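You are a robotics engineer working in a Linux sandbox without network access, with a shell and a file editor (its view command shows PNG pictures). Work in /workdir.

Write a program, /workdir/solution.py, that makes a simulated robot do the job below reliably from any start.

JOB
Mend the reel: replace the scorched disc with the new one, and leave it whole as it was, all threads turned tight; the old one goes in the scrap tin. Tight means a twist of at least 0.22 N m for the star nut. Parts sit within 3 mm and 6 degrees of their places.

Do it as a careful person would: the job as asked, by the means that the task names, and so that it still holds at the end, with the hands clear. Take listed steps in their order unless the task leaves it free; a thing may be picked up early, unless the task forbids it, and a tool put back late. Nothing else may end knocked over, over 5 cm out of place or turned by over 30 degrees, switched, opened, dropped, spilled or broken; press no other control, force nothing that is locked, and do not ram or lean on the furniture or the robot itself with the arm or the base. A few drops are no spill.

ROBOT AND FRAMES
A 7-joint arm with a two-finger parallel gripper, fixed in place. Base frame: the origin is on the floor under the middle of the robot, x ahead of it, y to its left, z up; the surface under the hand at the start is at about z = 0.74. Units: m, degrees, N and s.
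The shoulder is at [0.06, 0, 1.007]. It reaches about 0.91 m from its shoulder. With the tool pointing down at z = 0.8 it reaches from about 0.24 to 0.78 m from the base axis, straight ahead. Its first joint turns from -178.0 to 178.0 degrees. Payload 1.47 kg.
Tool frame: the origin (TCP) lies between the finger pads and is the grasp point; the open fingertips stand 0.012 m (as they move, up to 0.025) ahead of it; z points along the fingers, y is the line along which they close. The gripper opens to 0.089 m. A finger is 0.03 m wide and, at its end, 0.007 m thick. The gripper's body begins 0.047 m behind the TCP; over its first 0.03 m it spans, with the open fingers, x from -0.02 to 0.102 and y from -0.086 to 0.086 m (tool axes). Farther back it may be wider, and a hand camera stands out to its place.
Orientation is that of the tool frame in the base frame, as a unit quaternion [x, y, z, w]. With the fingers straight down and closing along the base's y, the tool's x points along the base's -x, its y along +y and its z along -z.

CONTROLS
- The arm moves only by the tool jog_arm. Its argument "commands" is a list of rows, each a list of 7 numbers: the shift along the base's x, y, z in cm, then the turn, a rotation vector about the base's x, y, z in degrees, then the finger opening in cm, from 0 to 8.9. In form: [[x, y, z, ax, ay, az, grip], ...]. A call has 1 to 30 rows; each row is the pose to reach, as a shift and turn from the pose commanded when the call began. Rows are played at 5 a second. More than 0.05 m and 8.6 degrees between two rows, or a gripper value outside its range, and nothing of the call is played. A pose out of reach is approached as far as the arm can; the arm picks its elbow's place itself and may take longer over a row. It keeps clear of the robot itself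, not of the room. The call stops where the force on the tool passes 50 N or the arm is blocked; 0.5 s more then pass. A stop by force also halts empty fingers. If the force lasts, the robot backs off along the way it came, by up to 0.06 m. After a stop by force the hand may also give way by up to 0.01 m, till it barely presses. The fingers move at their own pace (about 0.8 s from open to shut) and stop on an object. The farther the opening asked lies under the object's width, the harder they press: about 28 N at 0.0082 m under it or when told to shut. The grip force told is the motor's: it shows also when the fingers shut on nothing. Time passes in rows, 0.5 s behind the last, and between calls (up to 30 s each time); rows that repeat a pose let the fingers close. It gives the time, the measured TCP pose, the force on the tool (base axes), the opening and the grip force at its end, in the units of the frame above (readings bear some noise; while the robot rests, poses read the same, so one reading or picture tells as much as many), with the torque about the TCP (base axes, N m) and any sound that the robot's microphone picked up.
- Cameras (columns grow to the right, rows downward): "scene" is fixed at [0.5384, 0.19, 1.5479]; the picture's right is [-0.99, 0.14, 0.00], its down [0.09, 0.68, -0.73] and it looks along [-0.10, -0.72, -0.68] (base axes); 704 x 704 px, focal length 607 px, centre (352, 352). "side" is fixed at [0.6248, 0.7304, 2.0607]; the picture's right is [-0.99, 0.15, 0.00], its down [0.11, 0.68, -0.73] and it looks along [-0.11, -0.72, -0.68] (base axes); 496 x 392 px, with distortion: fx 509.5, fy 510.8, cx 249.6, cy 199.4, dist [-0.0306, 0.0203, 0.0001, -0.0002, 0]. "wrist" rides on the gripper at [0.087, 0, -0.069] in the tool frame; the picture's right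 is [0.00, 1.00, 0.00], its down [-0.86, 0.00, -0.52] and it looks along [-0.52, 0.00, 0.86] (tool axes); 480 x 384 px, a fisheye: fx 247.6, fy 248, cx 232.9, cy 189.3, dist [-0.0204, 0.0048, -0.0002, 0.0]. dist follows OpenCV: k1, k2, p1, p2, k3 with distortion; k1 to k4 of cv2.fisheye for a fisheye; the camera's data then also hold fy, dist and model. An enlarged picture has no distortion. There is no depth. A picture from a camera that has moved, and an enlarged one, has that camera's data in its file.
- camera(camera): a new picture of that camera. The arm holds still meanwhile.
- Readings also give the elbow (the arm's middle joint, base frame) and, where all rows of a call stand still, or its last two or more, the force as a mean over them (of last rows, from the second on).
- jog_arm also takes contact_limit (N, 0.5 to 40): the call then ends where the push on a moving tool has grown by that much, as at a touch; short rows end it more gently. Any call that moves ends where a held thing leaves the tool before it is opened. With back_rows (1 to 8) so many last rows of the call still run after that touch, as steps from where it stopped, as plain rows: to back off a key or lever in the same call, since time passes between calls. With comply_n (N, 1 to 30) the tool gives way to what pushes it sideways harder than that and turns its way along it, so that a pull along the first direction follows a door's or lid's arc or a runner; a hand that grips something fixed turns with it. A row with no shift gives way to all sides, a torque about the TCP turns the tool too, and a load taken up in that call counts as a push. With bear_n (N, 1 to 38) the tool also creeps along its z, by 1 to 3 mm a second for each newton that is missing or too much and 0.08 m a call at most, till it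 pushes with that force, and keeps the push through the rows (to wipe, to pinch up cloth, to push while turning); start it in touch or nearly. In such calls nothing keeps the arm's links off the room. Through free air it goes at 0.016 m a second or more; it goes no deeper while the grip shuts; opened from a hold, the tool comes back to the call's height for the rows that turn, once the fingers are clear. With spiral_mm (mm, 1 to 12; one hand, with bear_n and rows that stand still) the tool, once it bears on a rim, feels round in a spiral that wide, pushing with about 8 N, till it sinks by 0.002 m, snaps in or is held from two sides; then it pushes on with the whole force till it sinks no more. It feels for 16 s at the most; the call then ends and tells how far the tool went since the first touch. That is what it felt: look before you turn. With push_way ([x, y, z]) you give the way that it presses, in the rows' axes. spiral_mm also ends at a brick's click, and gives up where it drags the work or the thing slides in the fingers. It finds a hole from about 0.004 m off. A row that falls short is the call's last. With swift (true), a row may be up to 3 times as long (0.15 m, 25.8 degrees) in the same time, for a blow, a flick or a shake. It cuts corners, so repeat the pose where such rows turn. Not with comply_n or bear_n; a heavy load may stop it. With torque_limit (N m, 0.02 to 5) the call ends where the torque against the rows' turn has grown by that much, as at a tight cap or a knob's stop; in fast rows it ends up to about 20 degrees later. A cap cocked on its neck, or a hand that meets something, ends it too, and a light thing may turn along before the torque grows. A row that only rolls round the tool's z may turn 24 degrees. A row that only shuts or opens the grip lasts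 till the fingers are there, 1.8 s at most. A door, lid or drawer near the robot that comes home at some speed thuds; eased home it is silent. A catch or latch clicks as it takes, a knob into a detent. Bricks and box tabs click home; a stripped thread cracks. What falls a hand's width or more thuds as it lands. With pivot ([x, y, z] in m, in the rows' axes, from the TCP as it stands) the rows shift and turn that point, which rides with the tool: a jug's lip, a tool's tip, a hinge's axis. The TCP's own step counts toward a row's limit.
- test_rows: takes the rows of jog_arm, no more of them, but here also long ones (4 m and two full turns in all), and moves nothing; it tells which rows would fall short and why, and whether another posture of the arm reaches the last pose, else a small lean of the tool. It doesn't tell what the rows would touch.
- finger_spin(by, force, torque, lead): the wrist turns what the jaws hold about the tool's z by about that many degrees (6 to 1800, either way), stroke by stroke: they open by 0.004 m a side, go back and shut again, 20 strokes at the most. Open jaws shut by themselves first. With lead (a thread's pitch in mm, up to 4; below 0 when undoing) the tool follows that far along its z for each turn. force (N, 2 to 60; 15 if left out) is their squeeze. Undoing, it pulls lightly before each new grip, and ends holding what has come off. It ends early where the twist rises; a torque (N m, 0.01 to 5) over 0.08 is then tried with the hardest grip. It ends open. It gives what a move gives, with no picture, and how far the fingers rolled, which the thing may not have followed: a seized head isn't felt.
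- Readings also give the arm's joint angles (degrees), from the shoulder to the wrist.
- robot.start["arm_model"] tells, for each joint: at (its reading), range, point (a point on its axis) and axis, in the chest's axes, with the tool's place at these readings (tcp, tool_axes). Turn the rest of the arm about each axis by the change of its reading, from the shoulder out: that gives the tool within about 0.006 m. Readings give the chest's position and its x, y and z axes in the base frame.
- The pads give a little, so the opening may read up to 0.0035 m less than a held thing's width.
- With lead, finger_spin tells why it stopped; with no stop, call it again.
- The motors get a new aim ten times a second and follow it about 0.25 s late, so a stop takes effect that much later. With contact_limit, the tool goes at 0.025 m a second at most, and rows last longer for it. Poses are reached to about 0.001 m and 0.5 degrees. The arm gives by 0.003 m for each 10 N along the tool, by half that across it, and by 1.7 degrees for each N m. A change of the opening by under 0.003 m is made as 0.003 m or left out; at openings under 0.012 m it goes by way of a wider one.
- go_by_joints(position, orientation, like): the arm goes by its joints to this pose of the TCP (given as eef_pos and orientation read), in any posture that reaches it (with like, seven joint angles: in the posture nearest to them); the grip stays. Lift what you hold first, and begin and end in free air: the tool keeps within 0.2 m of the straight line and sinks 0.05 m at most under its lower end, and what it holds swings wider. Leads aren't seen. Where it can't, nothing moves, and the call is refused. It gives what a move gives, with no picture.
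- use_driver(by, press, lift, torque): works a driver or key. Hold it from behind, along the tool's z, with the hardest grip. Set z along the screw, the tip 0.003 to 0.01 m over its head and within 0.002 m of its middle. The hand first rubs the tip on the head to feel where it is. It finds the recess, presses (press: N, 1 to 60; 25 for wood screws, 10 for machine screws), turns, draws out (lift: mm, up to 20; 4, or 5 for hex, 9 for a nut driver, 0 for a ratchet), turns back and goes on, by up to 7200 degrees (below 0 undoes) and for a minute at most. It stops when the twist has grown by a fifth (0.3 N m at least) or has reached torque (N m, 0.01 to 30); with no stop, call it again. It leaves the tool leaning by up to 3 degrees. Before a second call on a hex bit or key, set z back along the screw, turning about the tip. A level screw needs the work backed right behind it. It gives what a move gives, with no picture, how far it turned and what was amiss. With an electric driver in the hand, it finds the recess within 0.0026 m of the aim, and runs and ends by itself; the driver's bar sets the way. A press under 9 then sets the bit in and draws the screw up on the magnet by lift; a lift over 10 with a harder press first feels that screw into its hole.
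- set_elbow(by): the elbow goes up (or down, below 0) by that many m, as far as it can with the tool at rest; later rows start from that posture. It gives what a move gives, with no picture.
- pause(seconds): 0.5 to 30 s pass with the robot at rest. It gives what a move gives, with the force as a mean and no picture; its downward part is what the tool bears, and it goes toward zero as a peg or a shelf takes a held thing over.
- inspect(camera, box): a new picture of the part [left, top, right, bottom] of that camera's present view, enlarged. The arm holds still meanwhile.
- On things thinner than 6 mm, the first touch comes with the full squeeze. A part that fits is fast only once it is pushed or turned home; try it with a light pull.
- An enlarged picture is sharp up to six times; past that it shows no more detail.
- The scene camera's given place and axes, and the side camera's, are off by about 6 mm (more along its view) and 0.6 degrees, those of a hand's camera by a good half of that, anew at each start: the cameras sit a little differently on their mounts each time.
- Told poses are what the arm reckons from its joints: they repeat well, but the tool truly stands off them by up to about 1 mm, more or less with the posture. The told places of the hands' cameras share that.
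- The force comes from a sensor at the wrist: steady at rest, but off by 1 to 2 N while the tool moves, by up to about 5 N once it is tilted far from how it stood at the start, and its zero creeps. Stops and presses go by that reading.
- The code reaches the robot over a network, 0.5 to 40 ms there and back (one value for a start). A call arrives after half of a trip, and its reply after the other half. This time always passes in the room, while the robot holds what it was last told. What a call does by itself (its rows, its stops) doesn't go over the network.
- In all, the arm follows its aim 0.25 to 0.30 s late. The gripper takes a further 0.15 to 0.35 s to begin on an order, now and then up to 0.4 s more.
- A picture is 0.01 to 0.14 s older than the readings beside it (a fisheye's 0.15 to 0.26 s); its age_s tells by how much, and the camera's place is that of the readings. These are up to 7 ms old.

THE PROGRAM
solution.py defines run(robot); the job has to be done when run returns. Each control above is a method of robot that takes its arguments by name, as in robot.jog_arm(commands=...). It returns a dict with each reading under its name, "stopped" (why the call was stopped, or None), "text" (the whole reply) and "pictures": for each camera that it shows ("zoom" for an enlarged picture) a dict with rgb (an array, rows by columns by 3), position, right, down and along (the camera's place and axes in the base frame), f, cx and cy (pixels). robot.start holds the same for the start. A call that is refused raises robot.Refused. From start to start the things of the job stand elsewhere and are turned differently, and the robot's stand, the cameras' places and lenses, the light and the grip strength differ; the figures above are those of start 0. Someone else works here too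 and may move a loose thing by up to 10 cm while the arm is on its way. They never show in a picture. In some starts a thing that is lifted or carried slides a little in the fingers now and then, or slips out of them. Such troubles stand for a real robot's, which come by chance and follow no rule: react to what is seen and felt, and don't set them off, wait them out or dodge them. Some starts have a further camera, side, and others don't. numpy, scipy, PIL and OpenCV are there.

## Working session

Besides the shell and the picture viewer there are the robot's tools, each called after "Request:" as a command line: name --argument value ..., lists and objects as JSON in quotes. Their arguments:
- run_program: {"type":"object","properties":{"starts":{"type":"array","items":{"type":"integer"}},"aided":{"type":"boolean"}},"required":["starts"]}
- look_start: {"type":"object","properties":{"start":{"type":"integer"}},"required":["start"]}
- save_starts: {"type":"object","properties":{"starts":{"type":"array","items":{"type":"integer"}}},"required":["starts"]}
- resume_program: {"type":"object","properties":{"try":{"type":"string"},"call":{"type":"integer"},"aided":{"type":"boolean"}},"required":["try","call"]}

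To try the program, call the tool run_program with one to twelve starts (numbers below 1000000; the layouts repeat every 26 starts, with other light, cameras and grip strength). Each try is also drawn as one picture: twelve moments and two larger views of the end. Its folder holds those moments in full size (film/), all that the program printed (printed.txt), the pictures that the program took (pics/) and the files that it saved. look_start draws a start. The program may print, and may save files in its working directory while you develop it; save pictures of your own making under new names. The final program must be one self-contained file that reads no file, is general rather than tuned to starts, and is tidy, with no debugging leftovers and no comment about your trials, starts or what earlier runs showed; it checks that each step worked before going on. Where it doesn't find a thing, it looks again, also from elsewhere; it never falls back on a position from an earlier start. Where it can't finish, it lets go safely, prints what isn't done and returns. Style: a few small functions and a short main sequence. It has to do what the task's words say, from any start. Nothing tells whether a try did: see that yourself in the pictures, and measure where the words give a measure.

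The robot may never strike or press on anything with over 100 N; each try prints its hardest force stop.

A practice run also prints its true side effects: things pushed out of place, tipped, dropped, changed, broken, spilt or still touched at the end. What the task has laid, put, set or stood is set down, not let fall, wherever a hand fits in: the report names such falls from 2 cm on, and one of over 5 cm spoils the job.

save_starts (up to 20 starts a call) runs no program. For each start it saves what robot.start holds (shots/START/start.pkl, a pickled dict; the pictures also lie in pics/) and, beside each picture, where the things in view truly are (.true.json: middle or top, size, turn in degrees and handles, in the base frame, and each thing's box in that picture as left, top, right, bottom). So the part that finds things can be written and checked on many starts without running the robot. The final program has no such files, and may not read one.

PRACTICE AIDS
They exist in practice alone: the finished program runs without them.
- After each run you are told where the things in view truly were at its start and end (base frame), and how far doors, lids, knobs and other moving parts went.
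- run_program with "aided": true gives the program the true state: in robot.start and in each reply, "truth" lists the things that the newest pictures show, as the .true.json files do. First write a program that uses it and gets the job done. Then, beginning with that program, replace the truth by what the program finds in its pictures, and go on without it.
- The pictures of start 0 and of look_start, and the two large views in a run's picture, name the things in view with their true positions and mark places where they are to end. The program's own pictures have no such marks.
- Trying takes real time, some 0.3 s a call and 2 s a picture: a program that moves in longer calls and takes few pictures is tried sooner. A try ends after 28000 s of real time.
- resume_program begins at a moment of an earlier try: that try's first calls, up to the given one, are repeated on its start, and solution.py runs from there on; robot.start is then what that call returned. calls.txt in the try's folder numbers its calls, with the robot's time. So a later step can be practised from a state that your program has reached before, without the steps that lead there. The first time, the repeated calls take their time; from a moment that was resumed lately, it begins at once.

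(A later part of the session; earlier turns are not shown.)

```bash
cd /workdir; cat build.sh; wc -l src/*.py; cat src/a_head.py src/b_vision.py
```

```text
#!/bin/bash
cd /workdir; cat src/a_head.py src/b_vision.py src/c_arm.py src/d_job.py > solution.py
[ "$1" = dev ] && cat src/z_dev.py >> solution.py
python3 -c "import solution"
  105 src/a_head.py
  201 src/b_vision.py
  135 src/c_arm.py
  508 src/d_job.py
   61 src/z_dev.py
 1010 total
"""Mend the reel: swap its scorched drag disc for the new one and screw it together again."""
from collections import namedtuple
from itertools import islice

import cv2
import numpy as np
from scipy.optimize import least_squares
from scipy.spatial.distance import cdist
from scipy.spatial.transform import Rotation as Rot

TABLE = 0.74                        # height of the bench
SHOULDER = np.array([0.06, 0.0, 1.007])
UP = np.array([0.0, 0.0, 1.0])
CRUISE = TABLE + 0.165              # tool height at which the fingers and a small part clear the reel
TIN_FLOOR = 0.004                   # over the bench
LEVELS = (0, 0.02, 0.032, 0.066)    # what a part may lie on: bench, board, back plate, spool
THREAD = 0.007                      # how far the nut goes down from the first turn till it is tight
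PITCH = 0.00125
STROKE = 240                        # degrees that the wrist turns the nut in one grip
TIGHT = 0.28                        # N m
TRIES = 8
ANGLES = np.radians(np.arange(0, 360, 4))
TILTS = [Rot.from_euler("ZYZ", [towards, tilt, 30], degrees=True)
         for tilt in (16, 30, 45, 89) for towards in range(0, 360, 15)]

# outline: radii of the top face at ANGLES; period: turn after which it looks the same (0: round);
# height: top face over the bench when it lies there; seat: the same on the spindle;
# width: between the fingers; bite: how far the fingertips go under the top face.
Part = namedtuple("Part", "name colour outline period bore height seat width bite wall", defaults=[0] * 7)


def circle(radius):
    return np.full(len(ANGLES), radius)


STAR = 0.0190 + 0.0034 * np.cos(6 * ANGLES)
OBLONG = ((np.cos(ANGLES) / 0.065) ** 10 + (np.sin(ANGLES) / 0.05) ** 10) ** -0.1
NUT = Part("star nut", "brass", STAR, 60, 0.0042, 0.016, 0.117, 0.039, 0.0135, 0.010)
SPRING = Part("spring pack", "blue", circle(0.0127), 0, 0.0064, 0.0135, 0.1015, 0.024, 0.0105, 0.0135)
COLLAR = Part("thrust collar", "steel", circle(0.0168), 0, 0.0064, 0.010, 0.088, 0.033, 0.008, 0.010)
SPOOL = Part("spool", "brass", circle(0.0159), 0, 0.0057, 0.044, 0.078, 0.032, 0.0095, 0.012)
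OLD_DISC = Part("scorched disc", "dark", circle(0.0219), 0, 0.0064, 0.010, 0.051, 0.044, 0.0055, 0.010)
NEW_DISC = Part("new disc", "orange", circle(0.0219), 0, 0.0064, 0.010, 0.051, 0.044, 0.0055, 0.010)
BOSS = Part("star nut", "brass", circle(0.0092), 0, 0.0055, 0.016)
FLANGE = Part("spool", "maroon", circle(0.055), 0, 0, 0.032, 0.066)
TIN = Part("scrap tin", "red", OBLONG, 180, 0, 0.022)

# Tests on warmth (log of red over blue), redness (log of red over green) and brightness.
COLOURS = {
    "brass": lambda warm, red, value: (warm > 0.3) & (red < 0.85) & (value > 60),
    "blue": lambda warm, red, value: warm < -0.3,
    "steel": lambda warm, red, value: (abs(warm) < 0.65) & (value > 60),
    "dark": lambda warm, red, value: (warm > -0.3) & (red < 0.8) & (value < 120),
    "orange": lambda warm, red, value: (warm > 0.45) & (red < 0.75) & (value > 85),
    "maroon": lambda warm, red, value: (red > 0.25) & (red < 1.05) & (value < 135),
    "red": lambda warm, red, value: red > 0.9,
}

# Where a part's top face is, how it is turned, and how well its edges were seen (0 to 1).
Pose = namedtuple("Pose", "at rot score", defaults=[1.0])


class Trouble(Exception):
    """A step that could not be done."""


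class Slip(Trouble):
    """A step that may work when the part is looked for and taken again."""


class Drop(Slip):
    """The held part has fallen out of the fingers."""


def spin(degrees):
    return Rot.from_euler("z", degrees, degrees=True)


def heading(rot):
    x = rot.apply([1.0, 0.0, 0.0])
    return np.degrees(np.arctan2(x[1], x[0]))


def slant(rot):
    """How far a part is out of level, in degrees."""
    return np.degrees(np.arccos(np.clip(rot.apply(UP)[2], -1, 1)))


def tilt_of(rot):
    """The shortest turn that gives a level part this slant."""
    return Rot.align_vectors([rot.apply(UP)], [UP])[0]


def wrap(angle, period=360):
    return (angle + period / 2) % period - period / 2


def point(xy, z):
    return np.array([xy[0], xy[1], z])


def apart(a, b):
    """Distance as seen from above."""
    return np.linalg.norm((a - b)[..., :2], axis=-1)


# ---------------------------------------------------------------- seeing

def project(pic, points):
    """Pixel places of points in the base frame."""
    d = np.asarray(points, float) - pic["position"]
    depth = np.maximum(d @ pic["along"], 1e-3)
    x, y = d @ pic["right"] / depth, d @ pic["down"] / depth
    r, k = np.hypot(x, y) + 1e-9, pic.get("dist")
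    if pic.get("model") == "fisheye":
        t = np.arctan(r)
        scale = t * np.polyval([*k[::-1], 1], t * t) / r
    else:
        scale = 1 if k is None else np.polyval([k[4], k[1], k[0], 1], np.minimum(r * r, 1))
    return np.stack([pic["cx"] + pic["f"] * x * scale, pic["cy"] + pic.get("fy", pic["f"]) * y * scale], -1)


def sample(pic, points, blur):
    """Colours at a grid of points, smoothed over `blur` metres, and which of them are in view."""
    uv = np.clip(project(pic, points) - 0.5, -9, 9999).astype(np.float32)
    distance = np.linalg.norm(points.mean((0, 1)) - pic["position"])
    image = cv2.GaussianBlur(pic["rgb"].astype(np.float32), (0, 0), max(0.3, blur * pic["f"] / distance))
    seen = ((uv > 0) & (uv < np.array(image.shape[1::-1]) - 1)).all(-1)
    return cv2.remap(image, uv[..., 0], uv[..., 1], cv2.INTER_LINEAR, borderMode=cv2.BORDER_REPLICATE), seen


def edges_of(part):
    """Points and outward normals, as complex numbers, of the rim and bore of a part's top face."""
    rings = [part.outline * np.exp(1j * ANGLES)] + [part.bore * np.exp(-1j * ANGLES)] * (part.bore > 0)
    normals = np.concatenate([-1j * (np.roll(ring, -1) - np.roll(ring, 1)) for ring in rings])
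    return np.concatenate(rings), normals / abs(normals)


def has_colour(part, image):
    red, green, blue = np.moveaxis(image + 5, -1, 0)
    return COLOURS[part.colour](np.log(red / blue), np.log(red / green), image.max(-1))


def template(part, rot, view, step, m):
    """A part's edge directions and body as seen along `view`, on a level grid of `m` cells to each side."""
    points, normals = edges_of(part)
    weights = np.where(np.arange(len(points)) < len(ANGLES), 2.0, 1.0)
    places, tangents = rot.apply(flat(points)), rot.apply(flat(1j * normals))
    if slant(rot) > 1:
        wall = (weights > 1) & (rot.apply(flat(normals)) @ view < 0)
        places = np.vstack([places, places[wall] - rot.apply(part.wall * UP)])
        tangents, weights = np.vstack([tangents, tangents[wall]]), np.r_[weights, weights[wall]]
    places, tangents = [(v - v[:, 2:] / view[2] * view)[:, :2] for v in (places, tangents)]
    cells, tangents = np.clip(np.rint(places / step) + m, 0, 2 * m).astype(np.int32), tangents @ [1, 1j] + 1e-9
    edges, body = np.zeros((2 * m + 1,) * 2, complex), np.zeros((2 * m + 1,) * 2)
    np.add.at(edges, (cells[:, 1], cells[:, 0]), -tangents ** 2 / abs(tangents) * weights / (weights @ abs(tangents)))
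    cv2.fillConvexPoly(body, cv2.convexHull(cells), 1)
    return edges, body / body.sum()


def matches(pic, part, near, half, tilted=False):
    """Matches of a part at the height of `near` and within `half` metres of it, the best first."""
    size, view = part.outline.max(), near - pic["position"]
    step = size / (20 if half < 0.1 else 12)
    m = int((1 + 0.6 * tilted) * size / step) + 2
    grid = np.arange(-int(half / step) - m, int(half / step) + m + 1) * step
    places = near + np.stack([*np.meshgrid(grid, grid), np.zeros((len(grid),) * 2)], -1)
    image, seen = sample(pic, places, step / 2)
    dy, dx = np.gradient(cv2.GaussianBlur(np.log(image + 30), (0, 0), 0.8), axis=(0, 1))
    field = ((dx + 1j * dy) ** 2).sum(-1) * seen
    field /= abs(field) + 0.04 ** 2
    tint = (has_colour(part, image) & seen).astype(np.float32)
    turns = [rot for rot in TILTS if rot.apply(UP) @ view < -0.38 * np.linalg.norm(view)] if tilted else spins(part)
    scores, chosen = np.full(seen.shape, -1.0), np.zeros(seen.shape, int)
    for n, rot in enumerate(turns):
        edges, body = template(part, rot, view, step, m)
        layer = cv2.filter2D(field.real, -1, edges.real) + cv2.filter2D(field.imag, -1, edges.imag)
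        layer *= np.clip(cv2.filter2D(tint, -1, body) / 0.5, 0, 1)
        scores, chosen = np.maximum(scores, layer), np.where(layer > scores, n, chosen)
    scores = np.pad(scores[m:-m, m:-m], m, constant_values=-1)
    while True:
        row, column = np.unravel_index(scores.argmax(), scores.shape)
        yield Pose(places[row, column], turns[chosen[row, column]], scores[row, column])
        scores[max(row - m, 0):row + m, max(column - m, 0):column + m] = -1


def spins(part):
    return [spin(yaw) for yaw in range(0, part.period or 1, 5)]


def match(pic, part, near, half, tilted=False):
    return next(matches(pic, part, near, half, tilted))


def best(poses):
    return max(poses, key=lambda pose: pose.score)


def flat(z):
    return np.stack([z.real, z.imag, np.zeros(z.shape)], -1)


def trace(pic, part, pose, reach):
    """Pixels of the strongest edges within `reach` of the posed outline, their directions and weights."""
    points, normals = edges_of(part)
    offsets = np.linspace(-reach, reach, 41)
    places = pose.at + flat(points[:, None] + normals[:, None] * offsets) @ pose.rot.as_matrix().T
    image, seen = sample(pic, places, 0.00015)
    strength = np.linalg.norm(np.gradient(np.sqrt(image), axis=1), axis=2) * seen
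    peak = strength.argmax(1)
    found = places[np.arange(len(points)), peak]
    pixels = project(pic, found)
    along = project(pic, found + pose.rot.apply(flat(normals * 1e-3j))) - pixels
    across = along[:, ::-1] * [1, -1] / np.linalg.norm(along, axis=1)[:, None]
    view = pose.at - pic["position"]
    shows_chamfer = pose.rot.apply(flat(normals)) @ view < -0.25 * np.linalg.norm(view)
    weights = ((peak > 0) & (peak < 40) & seen.all(1)) * np.where(shows_chamfer, 0.3, 1.0)
    return pixels, across * np.linalg.norm(view) / pic["f"], weights


def misfit(pic, part, pose, traced):
    """Gaps between the traced edges and the posed outline, scaled so that stray ones count little."""
    pixels, across, weights = traced
    gaps = ((project(pic, pose.at + pose.rot.apply(flat(edges_of(part)[0]))) - pixels) * across).sum(1) / 1e-4
    return weights * np.sign(gaps) * np.sqrt(np.log1p(gaps ** 2)) / 4


def nudge(pose, x):
    return Pose(pose.at + x[:3], Rot.from_rotvec(x[3:6]) * pose.rot)


def refine(pic, part, guess, height_doubt=0.0003, tilt_doubt=0.001):
    """Fit a pose to a part's edges; height and tilt may leave the guess by about their doubts."""
    doubt = np.array([0.01, 0.01, height_doubt, tilt_doubt, tilt_doubt, 0.2 if part.period else 0.001])
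    x = np.zeros(6)
    for reach in (0.002, 0.0012, 0.0008):
        traced = trace(pic, part, nudge(guess, x), reach)
        x = least_squares(lambda v: np.r_[misfit(pic, part, nudge(guess, v), traced), v / doubt], x, x_scale=doubt).x
    pose = nudge(guess, x)
    weights = traced[2]
    return pose._replace(score=np.mean(abs(misfit(pic, part, pose, traced)) < 0.35 * weights))


def crossing(pics, points, weights):
    """Where the lines of sight through these points meet."""
    rays = [(at - pic["position"]) / np.linalg.norm(at - pic["position"]) for pic, at in zip(pics, points)]
    across = [weight * (1.01 * np.eye(3) - np.outer(ray, ray)) for ray, weight in zip(rays, weights)]
    return np.linalg.solve(sum(across), sum(matrix @ at for matrix, at in zip(across, points)))


def passing(pic, at, upright):
    """Where the line of sight through `at` comes closest to a vertical line."""
    ray = at - pic["position"]
    return at + ray * ((upright - at)[:2] @ ray[:2]) / (ray[:2] @ ray[:2])


def knob_line(pic, spool, tilt=Rot.identity()):
    """Heading of the line through the spool's two white knobs."""
    towards = np.angle(complex(*(pic["position"] - spool)[:2]))
    angles = towards + np.radians(np.arange(-105, 106))
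    places = spool + flat(np.exp(1j * angles)[:, None] * np.linspace(0.036, 0.044, 5)) @ tilt.as_matrix().T
    image, seen = sample(pic, places, 0.0005)
    white = (image.min(-1) * seen).mean(1)
    knob = (white > (np.median(white) + white.max()) / 2).astype(float)
    middle = np.convolve(knob, np.ones(21), "same").argmax()
    near = abs(np.arange(len(angles)) - middle) < 20
    return np.degrees(np.average(angles, weights=knob * near + 1e-9))


def on_flange(pic, hub):
    """Whether the spool's maroon flange is seen round that place."""
    image, seen = sample(pic, hub + flat(0.028 * np.exp(1j * ANGLES))[None] - SPOOL.wall * UP, 0.001)
    return (has_colour(FLANGE, image) & seen).mean() > 0.3


def remount(pic, mount):
    """A hand-camera picture with its camera shifted and turned by `mount`, in the tool's axes."""
    tool = pic["tool"]
    turn = Rot.from_rotvec(tool.apply(mount[3:]))
    axes = {name: turn.apply(pic[name]) for name in ("right", "down", "along")}
    return {**pic, **axes, "position": pic["position"] + tool.apply(mount[:3])}


def fit_mount(views, nut):
    """The hand camera's mounting error and the nut's pose that explain all views of the nut."""
    doubt = np.array([0.02, 0.02, 0.0001, 0.001, 0.001, 0.2] + [0.004] * 3 + [0.006] * 3)
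    x = np.zeros(12)
    poses = [refine(pic, NUT, match(pic, NUT, nut.at, 0.025)._replace(rot=nut.rot), 0.004, 0.01) for pic in views]
    traces = [trace(pic, NUT, pose, 0.0008) for pic, pose in zip(views, poses)]

    def errors(v):
        gaps = [misfit(remount(pic, v[6:]), NUT, nudge(nut, v), traced) for pic, traced in zip(views, traces)]
        return np.concatenate(gaps + [v / doubt])

    def offsets(v):
        gaps = [project(remount(pic, v[6:]), nut.at + v[:3]) - project(pic, pose.at) for pic, pose in zip(views, poses)]
        return np.concatenate(gaps + [v / doubt])

    x = least_squares(offsets, x, x_scale=doubt).x
    for _ in range(3):
        x = least_squares(errors, x, x_scale=doubt).x
        traces = [trace(remount(pic, x[6:]), NUT, nudge(nut, x), 0.0008) for pic in views]
    agreement = min(np.mean(abs(gaps) < 0.35 * traced[2])
                    for gaps, traced in zip(np.split(errors(x)[:-12], len(views)), traces))
    return x[6:], nudge(nut, x)._replace(score=agreement)
```

```bash
cd /workdir; cat src/c_arm.py; cat src/z_dev.py
```

```text
# ---------------------------------------------------------------- moving

def down(yaw, lean=0):
    """The tool pointing down, with its camera side at heading `yaw`, leaning about its y axis."""
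    return spin(yaw) * Rot.from_euler("xy", [180, 0], degrees=True) * Rot.from_euler("y", lean, degrees=True)


def bearing(at):
    return np.degrees(np.arctan2(at[1] - SHOULDER[1], at[0] - SHOULDER[0]))


def wrist_angle(at, rot):
    return wrap(bearing(at) - heading(rot))


def reaches(at, rot):
    """Whether the arm's wrist, which is set back and inward from the tool, gets there."""
    axis, out = rot.apply(UP), at - SHOULDER
    side = out - (out @ axis) * axis
    return np.linalg.norm(out - 0.247 * axis - 0.076 * side / np.linalg.norm(side)) < 0.645


def within_reach(at, rot):
    """The nearest place at that height, towards the robot, that the tool gets to."""
    inward = spin(bearing(at)).apply([-0.002, 0, 0])
    return next((at + n * inward for n in range(200) if reaches(at + n * inward, rot)), at)


def grasp_depth(part):
    """How far a held part's top face lies ahead of the TCP; the fingertips advance as they close."""
    return np.sqrt(0.055 ** 2 - (part.width / 2 - 0.009) ** 2) - 0.03 - part.bite


class Arm:
    """The robot, with the commanded pose kept track of and the hand camera calibrated."""

    def __init__(self, robot):
        self.robot, self.reading = robot, robot.start
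        self.at, self.rot = self.measured()
        self.grip = 0.089
        self.mount = np.zeros(6)
        self.held = None
        self.cameras = sorted(robot.start["pictures"], key=lambda camera: camera != "wrist")

    def measured(self):
        return np.array(self.reading["eef_pos"]), Rot.from_quat(self.reading["orientation"])

    def call(self, name, **arguments):
        reply = getattr(self.robot, name)(**arguments)
        if "eef_pos" in reply:
            self.reading = reply
        if self.held and self.reading["opening"] < self.held.width - 0.005:
            part, self.held = self.held, None
            self.at, self.rot = self.measured()
            raise Drop(f"the {part.name} left the fingers")
        return reply

    def unfold(self, at, rot):
        """Go through free air to a pose, in the plain elbow-up posture."""
        self.call("go_by_joints", position=at.tolist(), orientation=rot.as_quat().tolist(),
                  like=[float(bearing(at)), 10, 0, 95, 0, 75, float(wrist_angle(at, rot))])
        self.at, self.rot = at, rot

    def move(self, at=None, rot=None, grip=None, pace=0.04, roll=8, pivot=(0, 0, 0), hold=0, **limits):
        """Go straight to a pose, turning about the tool point `pivot`. Returns why it stopped, if it did."""
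        at, rot = self.at if at is None else at, self.rot if rot is None else rot
        self.grip = self.grip if grip is None else min(grip, 0.089)
        at0, rot0 = self.at, self.rot
        yaw = wrap(bearing(at) - bearing(at0)) - wrist_angle(at, rot) + wrist_angle(at0, rot0)
        lean0, lean = [(r * down(heading(r)).inv()).as_rotvec() for r in (rot0, rot)]
        start, way = at0 + rot0.apply(pivot), at + rot.apply(pivot) - at0 - rot0.apply(pivot)

        def on_the_way(share):
            turned = Rot.from_rotvec(lean0 + share * (lean - lean0)) * down(heading(rot0) + share * yaw)
            return start + share * way - turned.apply(pivot), turned

        count = np.ceil(max(1, np.linalg.norm(way) / pace, abs(yaw) / roll + np.linalg.norm(lean - lean0) / 0.14))
        shares = np.r_[np.arange(1, count + 1) / count, np.ones(hold)]
        for batch in np.array_split(shares, np.ceil(len(shares) / 30)):
            rows = [[*(100 * (p - self.at)), *(r * self.rot.inv()).as_rotvec(degrees=True), 100 * self.grip]
                    for p, r in map(on_the_way, batch)]
            reply = self.call("jog_arm", commands=np.array(rows).tolist(), **limits)
            self.at, self.rot = on_the_way(batch[-1])
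            stopped = reply["stopped"] or ("out of reach" in reply["text"] and "out of reach")
            if stopped:
                self.at, self.rot = self.measured()
                if "row's line" in stopped and np.linalg.norm(way) > 0.002:
                    self.at, self.rot = on_the_way(np.clip((self.at - at0) @ way / (way @ way), 0, 1))
                return stopped
        if "bear_n" in limits:
            self.at, self.rot = self.measured()
        return None

    def shift(self, height, **options):
        return self.move(self.at + height * UP, **options)

    def swing(self, rot, pivot):
        """Turn the tool about its point `pivot`."""
        if self.move(self.at + self.rot.apply(pivot) - rot.apply(pivot), rot, pivot=pivot, contact_limit=15):
            raise Slip("the hand had no room to lean")

    def travel(self, at, rot, grip=None):
        """Go to a pose by way of the cruising height, unless it is close by."""
        legs = [(at, rot)]
        if apart(at, self.at) > 0.02 or (rot * self.rot.inv()).magnitude() > 0.3:
            height = CRUISE + 0.03 * (self.held is SPOOL)
            legs = [(point(self.at, max(height, self.at[2])), self.rot), (point(at, max(height, at[2])), rot)] + legs
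        for place, turn in legs:
            place = within_reach(place, turn)
            if np.linalg.norm(place - self.at) > 0.0005 or (turn * self.rot.inv()).magnitude() > 0.005 or grip:
                stopped, grip = self.move(place, turn, grip), None
                if stopped:
                    raise Slip(f"the way was cut short ({stopped})")

    def picture(self, camera="wrist", centre=None, half=0.0):
        """A new picture, enlarged to `half` metres round `centre` if that is given."""
        self.call("pause", seconds=0.5)
        if centre is None:
            pic = self.call("camera", camera=camera)["pictures"][camera]
        else:
            pic = self.call("inspect", camera=camera, box=self.box(centre, half))["pictures"]["zoom"]
        return remount({**pic, "tool": self.measured()[1]}, self.mount) if camera == "wrist" else pic

    def box(self, centre, half):
        """The part of the hand camera's view that shows `half` metres round a point."""
        start = self.robot.start
        at, rot = self.measured()
        as_at_start = start["eef_pos"] + (Rot.from_quat(start["orientation"]) * rot.inv()).apply(
            centre + flat(half * np.exp(1j * ANGLES)) - at)
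        pixels = project(start["pictures"]["wrist"], as_at_start)
        size = start["pictures"]["wrist"]["rgb"].shape[1::-1]
        low = np.clip(pixels.min(0) - 8, 0, np.array(size) - 40)
        return [int(v) for v in (*low, *np.clip(pixels.max(0) + 8, low + 40, size))]



# ======== development harness ========
import pickle, time, traceback, sys as _sys
np.set_printoptions(precision=4, suppress=True, linewidth=200)
_OUT = []; _print = print
def print(*a, **k):
    line = ' '.join(str(x) for x in a); _OUT.append(line)
    if 'trying again' in line or line.startswith(('Stopped', 'The reel')): _print(_STATE['n'], line)
_TR = []; _LOG = []; _STATE = {'n': 0, 'truth': {}, 'reply': None}
def _fmt(v):
    if isinstance(v, Pose): return 'Pose(%s ypr=%s s=%.2f)' % (np.round(v.at * 1000, 1), None if v.rot is None else np.round(v.rot.as_euler('ZYX', degrees=True), 1), v.score)
    if isinstance(v, Part): return v.name
    if isinstance(v, Rot): return 'R%s' % np.round(v.as_euler('ZYX', degrees=True), 1)
    if isinstance(v, (Arm, Bench, dict)): return '.'
    if isinstance(v, (tuple, list)): return '(' + ','.join(_fmt(x) for x in v) + ')'
    if hasattr(v, 'gi_frame'): return '..'
    if isinstance(v, float): return '%.4f' % v
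    return getattr(v, '__name__', None) or str(v)
def _traced(name):
    f = globals()[name]
    def g(*a, **k):
        if name in ('shift_part', 'unscrew', 'survey'): print('=====', name, _fmt(a))
        r = f(*a, **k)
        print('   >', name, _fmt([x for x in a if not isinstance(x, (Arm, Bench, dict))]), '->', _fmt(r[:2] if name == 'resting' else r))
        return r
    g.__name__ = name
    globals()[name] = g
class _Proxy:
    def __init__(s, robot): s.robot = robot; s.start = robot.start; s.Refused = robot.Refused; _STATE['reply'] = robot.start
    def __getattr__(s, name):
        def f(**k):
            r = getattr(s.robot, name)(**k); _STATE['n'] += 1
            info = {a: b for a, b in k.items() if a not in ('commands', 'orientation', 'position', 'like')}
            if 'commands' in k: info['rows'] = len(k['commands']); info['last'] = np.round(k['commands'][-1], 2).tolist()
            if 'eef_pos' in r: _STATE['reply'] = r; _TR.append(dict(n=_STATE['n'], t=r['t'], p=r['eef_pos'], q=r['orientation'], o=r['opening'], truth=r.get('truth')))
            if r.get('pictures'):
                for c, pic in r['pictures'].items():
                    _LOG.append(dict(n=_STATE['n'], cam=k.get('camera'), pic=pic, p=_STATE['reply']['eef_pos'], q=_STATE['reply']['orientation'], opening=_STATE['reply']['opening'], truth=r.get('truth'), who=_sys._getframe(3).f_code.co_name))
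            if 'eef_pos' in r and name not in ('camera', 'inspect'):
                print(_STATE['n'], 't%.0f' % r['t'], name, info, 'p', np.round(np.array(r['eef_pos']) * 1000, 1), 'yaw %.1f' % heading(Rot.from_quat(r['orientation'])), 'j7', r['joint angles'][6], 'F', r.get('mean force', r['ft_force']), 'Tz', r['torque'][2], 'o', r['opening'], r['stopped'] or '', ' '.join(l for l in r['text'].split('\n') if not l.startswith(('t:','eef_pos','orientation','ft_force','mean force','torque','opening','grasp_force','joint','elbow','chest','stopped'))))
            else: print(_STATE['n'], name, info)
            for t in r.get('truth') or []:
                c = t.get('centre', t.get('top')); key = (tuple(c), t.get('yaw'), t.get('tilt'))
                if _STATE['truth'].get(t['name']) != key and (r.get('pictures') or r.get('opening', 0) > 0.04 or r.get('stopped')):
                    _STATE['truth'][t['name']] = key; print('      T', t['name'], c, 'yaw', t.get('yaw'), 'tilt', t.get('tilt'), t.get('foot_top_z'))
            return r
        return f
for _n in ('survey', 'resting', 'fit_mount', 'side_looks', 'close_look', 'find_tin', 'in_hand', 'lower', 'twist', 'nut_is_caught', 'shift_part'):
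    if _n in globals(): _traced(_n)
_run = run
def run(robot):
    try:
        _run(_Proxy(robot))
    except Exception:
        _print(traceback.format_exc()); print(traceback.format_exc())
    finally:
        for e in _LOG: e['pic'] = {k: (cv2.imencode('.png', v)[1] if k == 'rgb' else v) for k, v in e['pic'].items()}
        open('trace.txt', 'w').write('\n'.join(_OUT) + '\n')
        pickle.dump(_TR, open('tr.pkl', 'wb'))
        pickle.dump(_LOG, open('log.pkl', 'wb'))
```

```bash
cd /workdir; cat src/d_job.py
```

```text
# ---------------------------------------------------------------- the bench

class Bench:
    """Where the reel stands, and where each loose thing was last seen."""

    def __init__(self, nut, knobs):
        self.axis = point(nut.at, TABLE)
        self.back = bearing(nut.at) + wrap(knobs + 90 - bearing(nut.at), 180)
        self.home = down(self.back + 90)
        self.seen = {part.name: self.seat(part) for part in (SPRING, COLLAR, SPOOL, OLD_DISC)}
        self.seen[NUT.name] = nut
        self.blocked = []

    def seat(self, part):
        return Pose(self.axis + part.seat * UP, spin(self.back + 90))

    def on_spindle(self, pose):
        return apart(pose.at, self.axis) < 0.005

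    def floor(self, part, at):
        """How high over the bench the spool, back plate or board is that bears a part at that place."""
        behind, beside, _ = spin(-self.back).apply(at - self.axis)
        spool = self.seen[SPOOL.name].at
        if part is not SPOOL and apart(at, spool) < 0.055:
            return spool[2] - SPOOL.wall - TABLE
        return 0.032 if apart(at, self.axis) < 0.06 else 0.02 * (abs(behind - 0.015) < 0.09 and abs(beside) < 0.08)

    def open_to_hand(self, at):
        """Whether a place is in reach and clear of the leaflet behind the reel."""
        behind, beside, _ = spin(-self.back).apply(at - self.axis)
        return 0.25 < apart(at, SHOULDER) < 0.9 and (behind < 0.13 or abs(beside) > 0.17)

    def obstacles(self, but):
        """Points on the upper edges of everything but that part."""
        ring = flat(np.exp(1j * ANGLES))
        board = ring / np.maximum(abs(ring[:, :1]) / 0.092, abs(ring[:, 1:2]) / 0.08) + [0.015, 0, 0.02]
        points = [self.axis + spin(self.back).apply(board), self.axis + 0.06 * ring + 0.032 * UP,
                  self.axis + 0.005 * ring + NUT.seat * UP]
        for part in (NUT, SPRING, COLLAR, SPOOL, OLD_DISC, NEW_DISC, TIN):
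            if part.name in self.seen and part.name != but.name:
                edges = [ring * part.outline[:, None]]
                if part is SPOOL:
                    edges += [0.055 * ring - 0.012 * UP] + [0.007 * ring + [x, 0, 0.012] for x in (-0.04, 0.04)]
                points.append(self.seen[part.name].at + self.seen[part.name].rot.apply(np.vstack(edges)))
        return np.vstack(points)

    def free_spot(self, part, room=0.05):
        """The nearest place on the robot's side of the reel with that much room round the part."""
        room += (FLANGE if part is SPOOL else part).outline.max()
        offsets = np.mgrid[-0.28:0.001:0.01, -0.3:0.301:0.01, 0:1].reshape(3, -1).T
        spots = self.axis + spin(self.back).apply(offsets)
        gaps = cdist(spots[:, :2], np.vstack([self.obstacles(part), *self.blocked])[:, :2]).min(1)
        distance, far = apart(spots, self.axis), apart(spots, SHOULDER)
        cost = distance + 10 * np.maximum(room - gaps, 0) + (distance < 0.1) + (far < 0.36) + (far > 0.66)
        return Pose(spots[cost.argmin()] + part.height * UP, spin(self.back + 90))

    def clearest(self, part, at, turns):
        """Of these orientations of the tool round a part, the one that keeps it clearest of the rest."""
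        others = self.obstacles(part) - at

        def cost(rot):
            x, y, z = rot.inv().apply(others).T
            fingers = np.hypot(np.maximum(abs(x) - 0.015, 0), np.maximum(abs(y) - part.width / 2 - 0.02, 0))
            body = np.hypot(np.maximum(abs(x - 0.045) - 0.065, 0), np.maximum(abs(y) - 0.086, 0))
            pinch = (np.maximum(0.01 - fingers, 0) * (z < 0.025)).max()
            bump = (np.maximum(0.02 - body, 0) * (z < -0.035)).max()
            corners = at + rot.apply([[a, b, -0.047] for a in (-0.03, 0.11) for b in (-0.086, 0.086)])
            behind = max(0, spin(-self.back).apply(corners - self.axis)[:, 0].max() - 0.11)
            low = max(0, TABLE + 0.02 - corners[:, 2].min())
            awkward = (abs(wrist_angle(at, rot)) > 160) + (not reaches(at + 0.05 * UP, rot))
            unusual = 0.005 * (180 - slant(rot) + (rot * self.home.inv()).magnitude())
            return 20 * (pinch + bump + low) + behind + awkward + unusual

        return min(turns, key=cost)

    def grip_turn(self, part, pose):
        """The tool's orientation for taking a part there; along its axis if it only leans."""
        period = 180 if part is SPOOL or 60 < slant(pose.rot) < 120 else part.period or 10
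        tilt = tilt_of(pose.rot) if slant(pose.rot) < 60 else Rot.identity()
        yaws = heading(tilt.inv() * pose.rot if period > 10 else self.home) + np.arange(0, 360, period)
        if self.on_spindle(pose):
            return down(min(yaws, key=lambda yaw: abs(wrap(yaw - heading(self.home)))))
        at = pose.at + tilt.apply(grasp_depth(part) * UP)
        leans = [0] if reaches(at + 0.05 * UP, self.home) else range(-24, 25, 2)
        return self.clearest(part, at, [tilt * down(yaw, lean) for yaw in yaws for lean in leans])


# ---------------------------------------------------------------- finding

def over_bench(arm, towards):
    """Bring the hand high over the bench at that bearing."""
    arm.unfold(point(SHOULDER + spin(towards).apply([0.48, 0, 0]), 1.05), down(towards + 90))


def reel_guesses(arm):
    """Places where the cameras show something like the spool, with the arm in one place after another."""
    for towards in (None, 0, -45, 45):
        if towards is not None:
            over_bench(arm, towards)
        middle = point(SHOULDER + [0.4, 0, 0], TABLE + FLANGE.seat)
        found = [match(arm.picture(camera), FLANGE, middle, 0.65) for camera in arm.cameras]
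        yield from (pose.at for pose in sorted(found, key=lambda pose: -pose.score)
                    if pose.score > 0.4 and 0.4 < apart(pose.at, SHOULDER) < 0.8)


def survey(arm):
    """Find the reel, and calibrate the hand camera on its nut from two opposite sides."""
    for guess in reel_guesses(arm):
        over_bench(arm, bearing(guess))
        arm.move(within_reach(point(guess, TABLE + 0.23), arm.rot), grip=0.089)
        pic = arm.picture(centre=point(guess, TABLE + NUT.seat), half=0.1)
        nut = match(pic, NUT, point(guess, TABLE + NUT.seat), 0.08)
        if nut.score < 0.6:
            continue
        spool = point(nut.at, TABLE + SPOOL.seat)
        views, home = [], Bench(nut, knob_line(pic, spool)).home
        for height, side in ((0.06, 180), (0.012, 180), (0.012, 0), (0.06, 0)):
            arm.move(nut.at + height * UP, spin(side) * home, roll=20 if len(views) == 2 else 8)
            views.append(arm.picture(centre=nut.at, half=0.05))
        mount, nut = fit_mount(views, refine(pic, NUT, nut))
        if nut.score > 0.5:
            arm.mount = mount
            return Bench(nut, knob_line(remount(views[-1], mount), point(nut.at, TABLE + SPOOL.seat)))
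        arm.shift(0.05)
    raise Trouble("the reel was not found")


def resting(pic, bench, part, near, half):
    """Matches of a level part that lies on something or is threaded on the spindle, the best first."""
    found = [pose for level in LEVELS
             for pose in islice(matches(pic, part, point(near, TABLE + level + part.height), half), 3)
             if abs(bench.floor(part, pose.at) - level) < 0.006 and apart(pose.at, bench.axis) > 0.004 + part.width / 2]
    if part.bore and apart(near, bench.axis) < 1.5 * half:
        found.append(best(match(pic, part, bench.axis + height * UP, 0.003)
                          for height in np.arange(part.seat, NUT.seat + part.height, 0.006)))
    found = [pose for pose in found if bench.open_to_hand(pose.at) and (part is not SPOOL or on_flange(pic, pose.at))]
    return sorted(found, key=lambda pose: -pose.score)


def glance(bench, pics, parts):
    """Note where these pictures show these things on the bench."""
    for part in parts:
        pose = best(match(pic, part, bench.axis + part.height * UP, 0.5) for pic in pics)
        if pose.score > 0.7 and bench.open_to_hand(pose.at):
            bench.seen[part.name] = pose


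def guesses(arm, bench, part):
    """Places to look for a thing: where it was last, then what the cameras show from several sides."""
    if part.name in bench.seen:
        yield bench.seen[part.name]
    last = bench.seen.get(part.name, bench.seat(part)).at
    around = [bench.axis + spin(bench.back).apply([-0.1, beside, 0]) for beside in (-0.25, 0, 0.25)]
    for place, side in [(last, 90), (last, -90)] + [(place, side) for place in around for side in (90, -90)]:
        arm.travel(point(place, TABLE + 0.28), down(bearing(place) + side), None if arm.held else 0.089)
        for camera in arm.cameras:
            found = resting(arm.picture(camera), bench, part, place, 0.35)
            yield from (pose for pose in found[:2] if pose.score > 0.45)


def sightings(arm, bench, part):
    """Hover over each guess in turn, and yield the rough poses of what may be the thing."""
    for guess in guesses(arm, bench, part):
        rot = bench.grip_turn(arm.held or part, guess._replace(rot=spin(heading(guess.rot))))
        arm.travel(point(guess.at, max(guess.at[2] + 0.11, CRUISE)), rot, None if arm.held else 0.089)
        pic = arm.picture(centre=guess.at, half=0.11)
        yield from (turned(pic, part, pose) for pose in resting(pic, bench, part, guess.at, 0.09)[:2] if pose.score > 0.3)


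def turned(pic, part, pose):
    """The pose with the spool's turn read from its knobs."""
    if part is not SPOOL:
        return pose
    return pose._replace(rot=tilt_of(pose.rot) * spin(knob_line(pic, pose.at, tilt_of(pose.rot))))


def close_look(arm, bench, part, rough):
    """A level part's exact pose, from close above a rough one."""
    arm.travel(rough.at + 0.055 * UP, bench.grip_turn(part, rough), part.width + 0.02)
    pic = arm.picture(centre=rough.at, half=0.055)
    pose = best([rough._replace(score=0), *resting(pic, bench, part, rough.at, 0.025)])
    if bench.on_spindle(pose) and pose.score:
        pose = match(pic, part, passing(pic, pose.at, bench.axis), 0.003)
    elif part is NUT and match(pic, BOSS, pose.at, 0.008).score > 0.37:
        star = refine(pic, NUT, match(pic, NUT, pose.at + (NUT.wall - NUT.height) * UP, 0.008))
        return Pose(star.at - NUT.wall * UP, star.rot * Rot.from_euler("ZX", [30, 180], degrees=True), pose.score)
    return turned(pic, part, refine(pic, part, pose))._replace(score=pose.score)


def side_looks(arm, bench, part, rough):
    """The pose of a part that leans or stands on edge, from looks at a slant from four sides."""
    near, pics = rough.at + 0.008 * UP, []
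    for side in (90, 135, -135, -90):
        rot = down(bench.back + side)
        arm.travel(point(near + rot.apply([0.09, 0, 0]), CRUISE + 0.01), rot, 0.089)
        pics.append(arm.picture(centre=near, half=0.06))
    poses = [match(pic, part, near, 0.025, tilted=True) for pic in pics]
    middle = crossing(pics, [pose.at - pose.rot.apply(part.wall / 2 * UP) for pose in poses],
                      [pose.score ** 8 + 1e-9 for pose in poses])
    pic, pose = max(zip(pics, poses), key=lambda pair: pair[1].score)
    rot = pose.rot * spin(-30) if slant(pose.rot) > 60 else pose.rot
    return turned(pic, part, Pose(middle + rot.apply(part.wall / 2 * UP), rot, pose.score))


def find(arm, bench, part):
    """Hover over a part, wherever and however it now lies, and return its pose."""
    for rough in sightings(arm, bench, part):
        pose = close_look(arm, bench, part, rough)
        if 0.25 < pose.score < 0.72 and not bench.on_spindle(rough):
            tilted = side_looks(arm, bench, part, rough)
            pose = tilted if tilted.score > max(0.65, pose.score) else pose
        if pose.score > 0.45:
            bench.seen[part.name] = pose
            return pose
    raise Trouble(f"the {part.name} was not found")


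def find_tin(arm, bench):
    for pose in sightings(arm, bench, TIN):
        if pose.score > 0.5:
            bench.seen[TIN.name] = pose
            return pose
    raise Trouble("the scrap tin was not found")


# ---------------------------------------------------------------- handling

def close_on(arm, part):
    arm.move(grip=part.width - 0.01, hold=1)
    if abs(arm.reading["opening"] - part.width) > 0.004:
        let_go(arm, part)
        raise Slip(f"the fingers missed the {part.name}")
    arm.held = part


def let_go(arm, part, play=0.016):
    arm.held = None
    arm.move(grip=part.width + play)


def grasp(arm, part, at, rot):
    """Lower the open fingers to a pose, or as far as they go, and close them on the part."""
    arm.travel(at - rot.apply(0.03 * UP), rot, part.width + 0.016)
    if arm.move(at, pace=0.005, contact_limit=4):
        arm.shift(0.0015)
    close_on(arm, part)


def tip_flat(arm, bench, part, pose):
    """Carry a part that stands on edge or lies upside down to a clear spot, and tip it over there."""
    start, leans, bite = (-12, (70, 45), 0.0015) if slant(pose.rot) > 120 else (0, (45,), 0.005)
    part = part._replace(width=2 * part.outline.max(), bite=bite)
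    middle, rot = grasp_depth(part) * UP, bench.grip_turn(part, pose) * Rot.from_euler("y", start, degrees=True)
    grasp(arm, part, pose.at - pose.rot.apply(part.wall / 2 * UP) - rot.apply(middle), rot)
    spot = bench.free_spot(part, 0.1)
    turns = [down(bearing(spot.at) + side, 70) for side in (90, -90)]
    yaw = heading(bench.clearest(part, spot.at + 0.02 * UP, turns))
    arm.travel(spot.at + 0.05 * UP, down(yaw))
    for lean in leans:
        if not arm.held:
            arm.swing(down(yaw), middle)
            arm.shift(-0.004)
            close_on(arm, part)
            arm.shift(0.012)
        arm.swing(down(yaw, lean), middle)
        arm.shift(-0.06, pace=0.005, contact_limit=3)
        let_go(arm, part, 0.008)
    bench.seen[part.name] = spot
    arm.shift(0.06)


def take(arm, bench, part):
    """Find a part, grip it and lift it free."""
    pose = find(arm, bench, part)
    if slant(pose.rot) > 60:
        tip_flat(arm, bench, part, pose)
        raise Slip(f"the {part.name} had to be tipped over")
    if bench.on_spindle(pose):
        pose = pose._replace(at=point(bench.axis, pose.at[2]))
    rot = bench.grip_turn(part, pose)
    grasp(arm, part, pose.at - rot.apply(grasp_depth(part) * UP), rot)
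    at = arm.at
    if part is NUT and bench.on_spindle(pose):
        unscrew(arm, bench)
    elif arm.shift(0.02, pace=0.005, contact_limit=12):
        arm.move(at)
        let_go(arm, part)
        raise Slip(f"the {part.name} did not come up")


def in_hand(arm, part):
    """The held part's pose in the tool frame."""
    at, rot = arm.measured()
    top = at + rot.apply(grasp_depth(part) * UP)
    pic = arm.picture(centre=top, half=0.048 if part is SPOOL else part.outline.max() + 0.012)
    guess = match(pic, part, top, 0.005)
    if guess.score < 0.45:
        guess = match(pic, part, top, 0.015)
    pose = refine(pic, part, guess, 0.0005, 0.1)
    if np.linalg.norm(pose.at - top) > 0.0012:
        pose = refine(pic, part, guess, 0.005, 0.2)
    pose = turned(pic, part, pose)
    at, rot = arm.measured()
    return Pose(rot.inv().apply(pose.at - at), rot.inv() * pose.rot, pose.score)


def bring(arm, part, top, rot):
    """Hold the part level over a place, its top face at `top`. Returns its pose in the tool frame."""
    arm.travel(top - rot.apply(grasp_depth(part) * UP), rot)
    held = in_hand(arm, part)
    if 2 < slant(rot * held.rot) < 20:
        rot = tilt_of(rot * held.rot).inv() * rot
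    if part is SPOOL:
        rot = spin(wrap(heading(rot) - heading(rot * held.rot), 180)) * rot
    arm.move(top - rot.apply(held.at), rot)
    return held


def gap_over(arm, held, height):
    """How far the held part's top face is over that height."""
    at, rot = arm.measured()
    return (at + rot.apply(held.at))[2] - height


def lower(arm, held, height):
    """Lower the held part till it rests, and tell how far its top face then is over `height`."""
    arm.shift(-gap_over(arm, held, height) - 0.008, pace=0.005, contact_limit=3)
    return gap_over(arm, held, height)


def lands(arm, part, spot, rot):
    """Lower the held part onto a spot, and tell whether it got all the way down."""
    return lower(arm, bring(arm, part, spot.at + 0.03 * UP, rot), spot.at[2]) < 0.007


def leave(arm, bench, part, place):
    """Let go of a part that rests at its place, and return where it is then seen."""
    let_go(arm, part)
    bench.seen[part.name] = place._replace(rot=spin(heading(arm.rot)))
    arm.travel(point(arm.at, max(CRUISE, arm.at[2] + 0.04)), arm.rot)
    return find(arm, bench, part)


def park(arm, bench, part):
    """Set the held part down on the bench, trying another spot if it comes down on something."""
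    for _ in range(3):
        spot = bench.free_spot(part)
        if lands(arm, part, spot, bench.home):
            break
        bench.blocked.append(spot.at)
    if bench.on_spindle(leave(arm, bench, part, spot)):
        raise Slip(f"the {part.name} is still on the spindle")


def scrap(arm, bench, part):
    spot = Pose(point(find_tin(arm, bench).at, TABLE + TIN_FLOOR + part.height), spin(0))
    if not lands(arm, part, spot, bench.grip_turn(part, spot)):
        raise Slip(f"the {part.name} did not go down into the tin")
    pose, tin = leave(arm, bench, part, spot), find_tin(arm, bench)
    if (abs(tin.rot.inv().apply(pose.at - tin.at)[:2]) > [0.045, 0.03]).any() or pose.at[2] > spot.at[2] + 0.008:
        raise Slip(f"the {part.name} is not in the tin")


def check_seat(bench, part, pose):
    seat = bench.seat(part)
    askew = part is SPOOL and abs(wrap(heading(pose.rot) - heading(seat.rot), 180)) > 4
    if np.linalg.norm(pose.at - seat.at) > 0.003 or askew:
        raise Slip(f"the {part.name} does not sit in its place")


def over_spindle(arm, bench, part, rot):
    return bring(arm, part, bench.axis + (NUT.seat + part.height + 0.008) * UP, rot)


def slide_on(arm, held, height):
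    """Lower the held part along the spindle to that height, feeling for the way where it catches."""
    gap = lower(arm, held, height)
    for _ in range(3):
        if gap > 0.0012:
            arm.move(hold=1, bear_n=5, spiral_mm=3)
            gap = lower(arm, held, height)
    if gap > 0.006:
        raise Slip(f"the {arm.held.name} stuck {1000 * gap:.0f} mm too high")


def fit(arm, bench, part):
    seat = bench.seat(part)
    slide_on(arm, over_spindle(arm, bench, part, bench.home), seat.at[2])
    check_seat(bench, part, leave(arm, bench, part, seat))


# ---------------------------------------------------------------- the thread

def turn_nut(arm, to, middle=grasp_depth(NUT) * UP, **options):
    """Turn the nut about its `middle` in the tool frame to a wrist angle, following the thread."""
    turn = wrist_angle(arm.at, arm.rot) - to
    rot = spin(turn) * arm.rot
    at = arm.at + arm.rot.apply(middle) - rot.apply(middle) + turn / 360 * PITCH * UP
    return arm.move(at, rot, pivot=middle, **options)


def regrip(arm, bench, to):
    """Open, roll back by whole flats to about that wrist angle, and close on the nut again."""
    let_go(arm, NUT)
    turn = 60 * np.round((wrist_angle(arm.at, arm.rot) - to) / 60)
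    arm.move(point(bench.axis, arm.at[2]), down(heading(arm.rot) + turn), roll=20)
    close_on(arm, NUT)


def nut_is_caught(arm):
    """Whether the thread holds the nut against a light pull; a free nut comes up by 12 mm."""
    at = arm.at
    caught = bool(arm.shift(0.012, pace=0.002, contact_limit=4))
    if caught:
        arm.move(at)
    return caught


def unscrew(arm, bench):
    for _ in range(16):
        if not nut_is_caught(arm):
            return
        regrip(arm, bench, STROKE / 2)
        turn_nut(arm, -STROKE / 2, roll=20)
    let_go(arm, NUT)
    raise Trouble("the star nut does not come off")


def twist(arm):
    return np.mean([arm.call("pause", seconds=0.5)["torque"][2] for _ in range(4)])


def tighten(arm, zero):
    """Turn the nut on in small steps while the wrist can; tell whether it then holds the twist asked."""
    while wrist_angle(arm.at, arm.rot) < STROKE / 2 + 20:
        turn_nut(arm, wrist_angle(arm.at, arm.rot) + 4)
        if arm.reading["torque"][2] - zero > 1.3 * TIGHT:
            if twist(arm) - zero > TIGHT or arm.reading["opening"] > NUT.width + 0.0015:
                return True
    return False


def screw_on(arm, bench, part):
    held = over_spindle(arm, bench, part, down(bearing(bench.axis) + STROKE / 2))
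    if np.linalg.norm(held.at[:2]) > 0.0025 or 180 - slant(held.rot) > 4:
        raise Slip("the star nut sits askew in the fingers")
    zero = twist(arm)
    slide_on(arm, held, TABLE + NUT.seat + THREAD)
    turn_nut(arm, STROKE / 2, held.at, roll=12)
    if not nut_is_caught(arm):
        raise Slip("the star nut did not catch the thread")
    bench.seen[NUT.name] = bench.seat(NUT)
    for _ in range(16):
        regrip(arm, bench, -STROKE / 2)
        if turn_nut(arm, STROKE / 2, roll=15, torque_limit=0.15) and tighten(arm, zero):
            return check_seat(bench, part, leave(arm, bench, part, bench.seat(part)))
    let_go(arm, part)
    raise Trouble("the star nut does not get tight")


# ---------------------------------------------------------------- the job

STEPS = [(NUT, park), (SPRING, park), (COLLAR, park), (SPOOL, park), (OLD_DISC, scrap),
         (NEW_DISC, fit), (SPOOL, fit), (COLLAR, fit), (SPRING, fit), (NUT, screw_on)]


def shift_part(arm, bench, part, put):
    """Take a part and put it somewhere. After a slip, set it down if need be and take it afresh."""
    for _ in range(TRIES):
        try:
            if arm.held and put is not park:
                park(arm, bench, part)
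            if not arm.held:
                take(arm, bench, part)
            return put(arm, bench, part)
        except Slip as slip:
            print(f"{slip}; trying again")
            if isinstance(slip, Drop):
                bench.seen[part.name] = Pose(point(arm.at, TABLE + part.height), spin(heading(arm.rot)))
    raise Trouble(f"the {part.name} could not be put in place")


def withdraw(arm, bench):
    """Set down what is still held, and take the hand clear."""
    try:
        if arm.held:
            park(arm, bench, arm.held)
    except Trouble:
        if arm.held:
            arm.shift(-0.25, pace=0.005, contact_limit=3)
            let_go(arm, arm.held)
    arm.move(within_reach(point(arm.at, TABLE + 0.25), arm.rot))


def run(robot):
    arm, bench, steps = Arm(robot), None, list(STEPS)
    try:
        bench = survey(arm)
        glance(bench, robot.start["pictures"].values(), (TIN, NEW_DISC))
        while steps:
            shift_part(arm, bench, *steps[0])
            steps.pop(0)
        print("The reel is mended, and the scorched disc is in the scrap tin.")
    except (Trouble, robot.Refused) as trouble:
        print(f"Stopped: {trouble}. Not done:", "; ".join(f"{put.__name__} the {part.name}" for part, put in steps))
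    withdraw(arm, bench)
```

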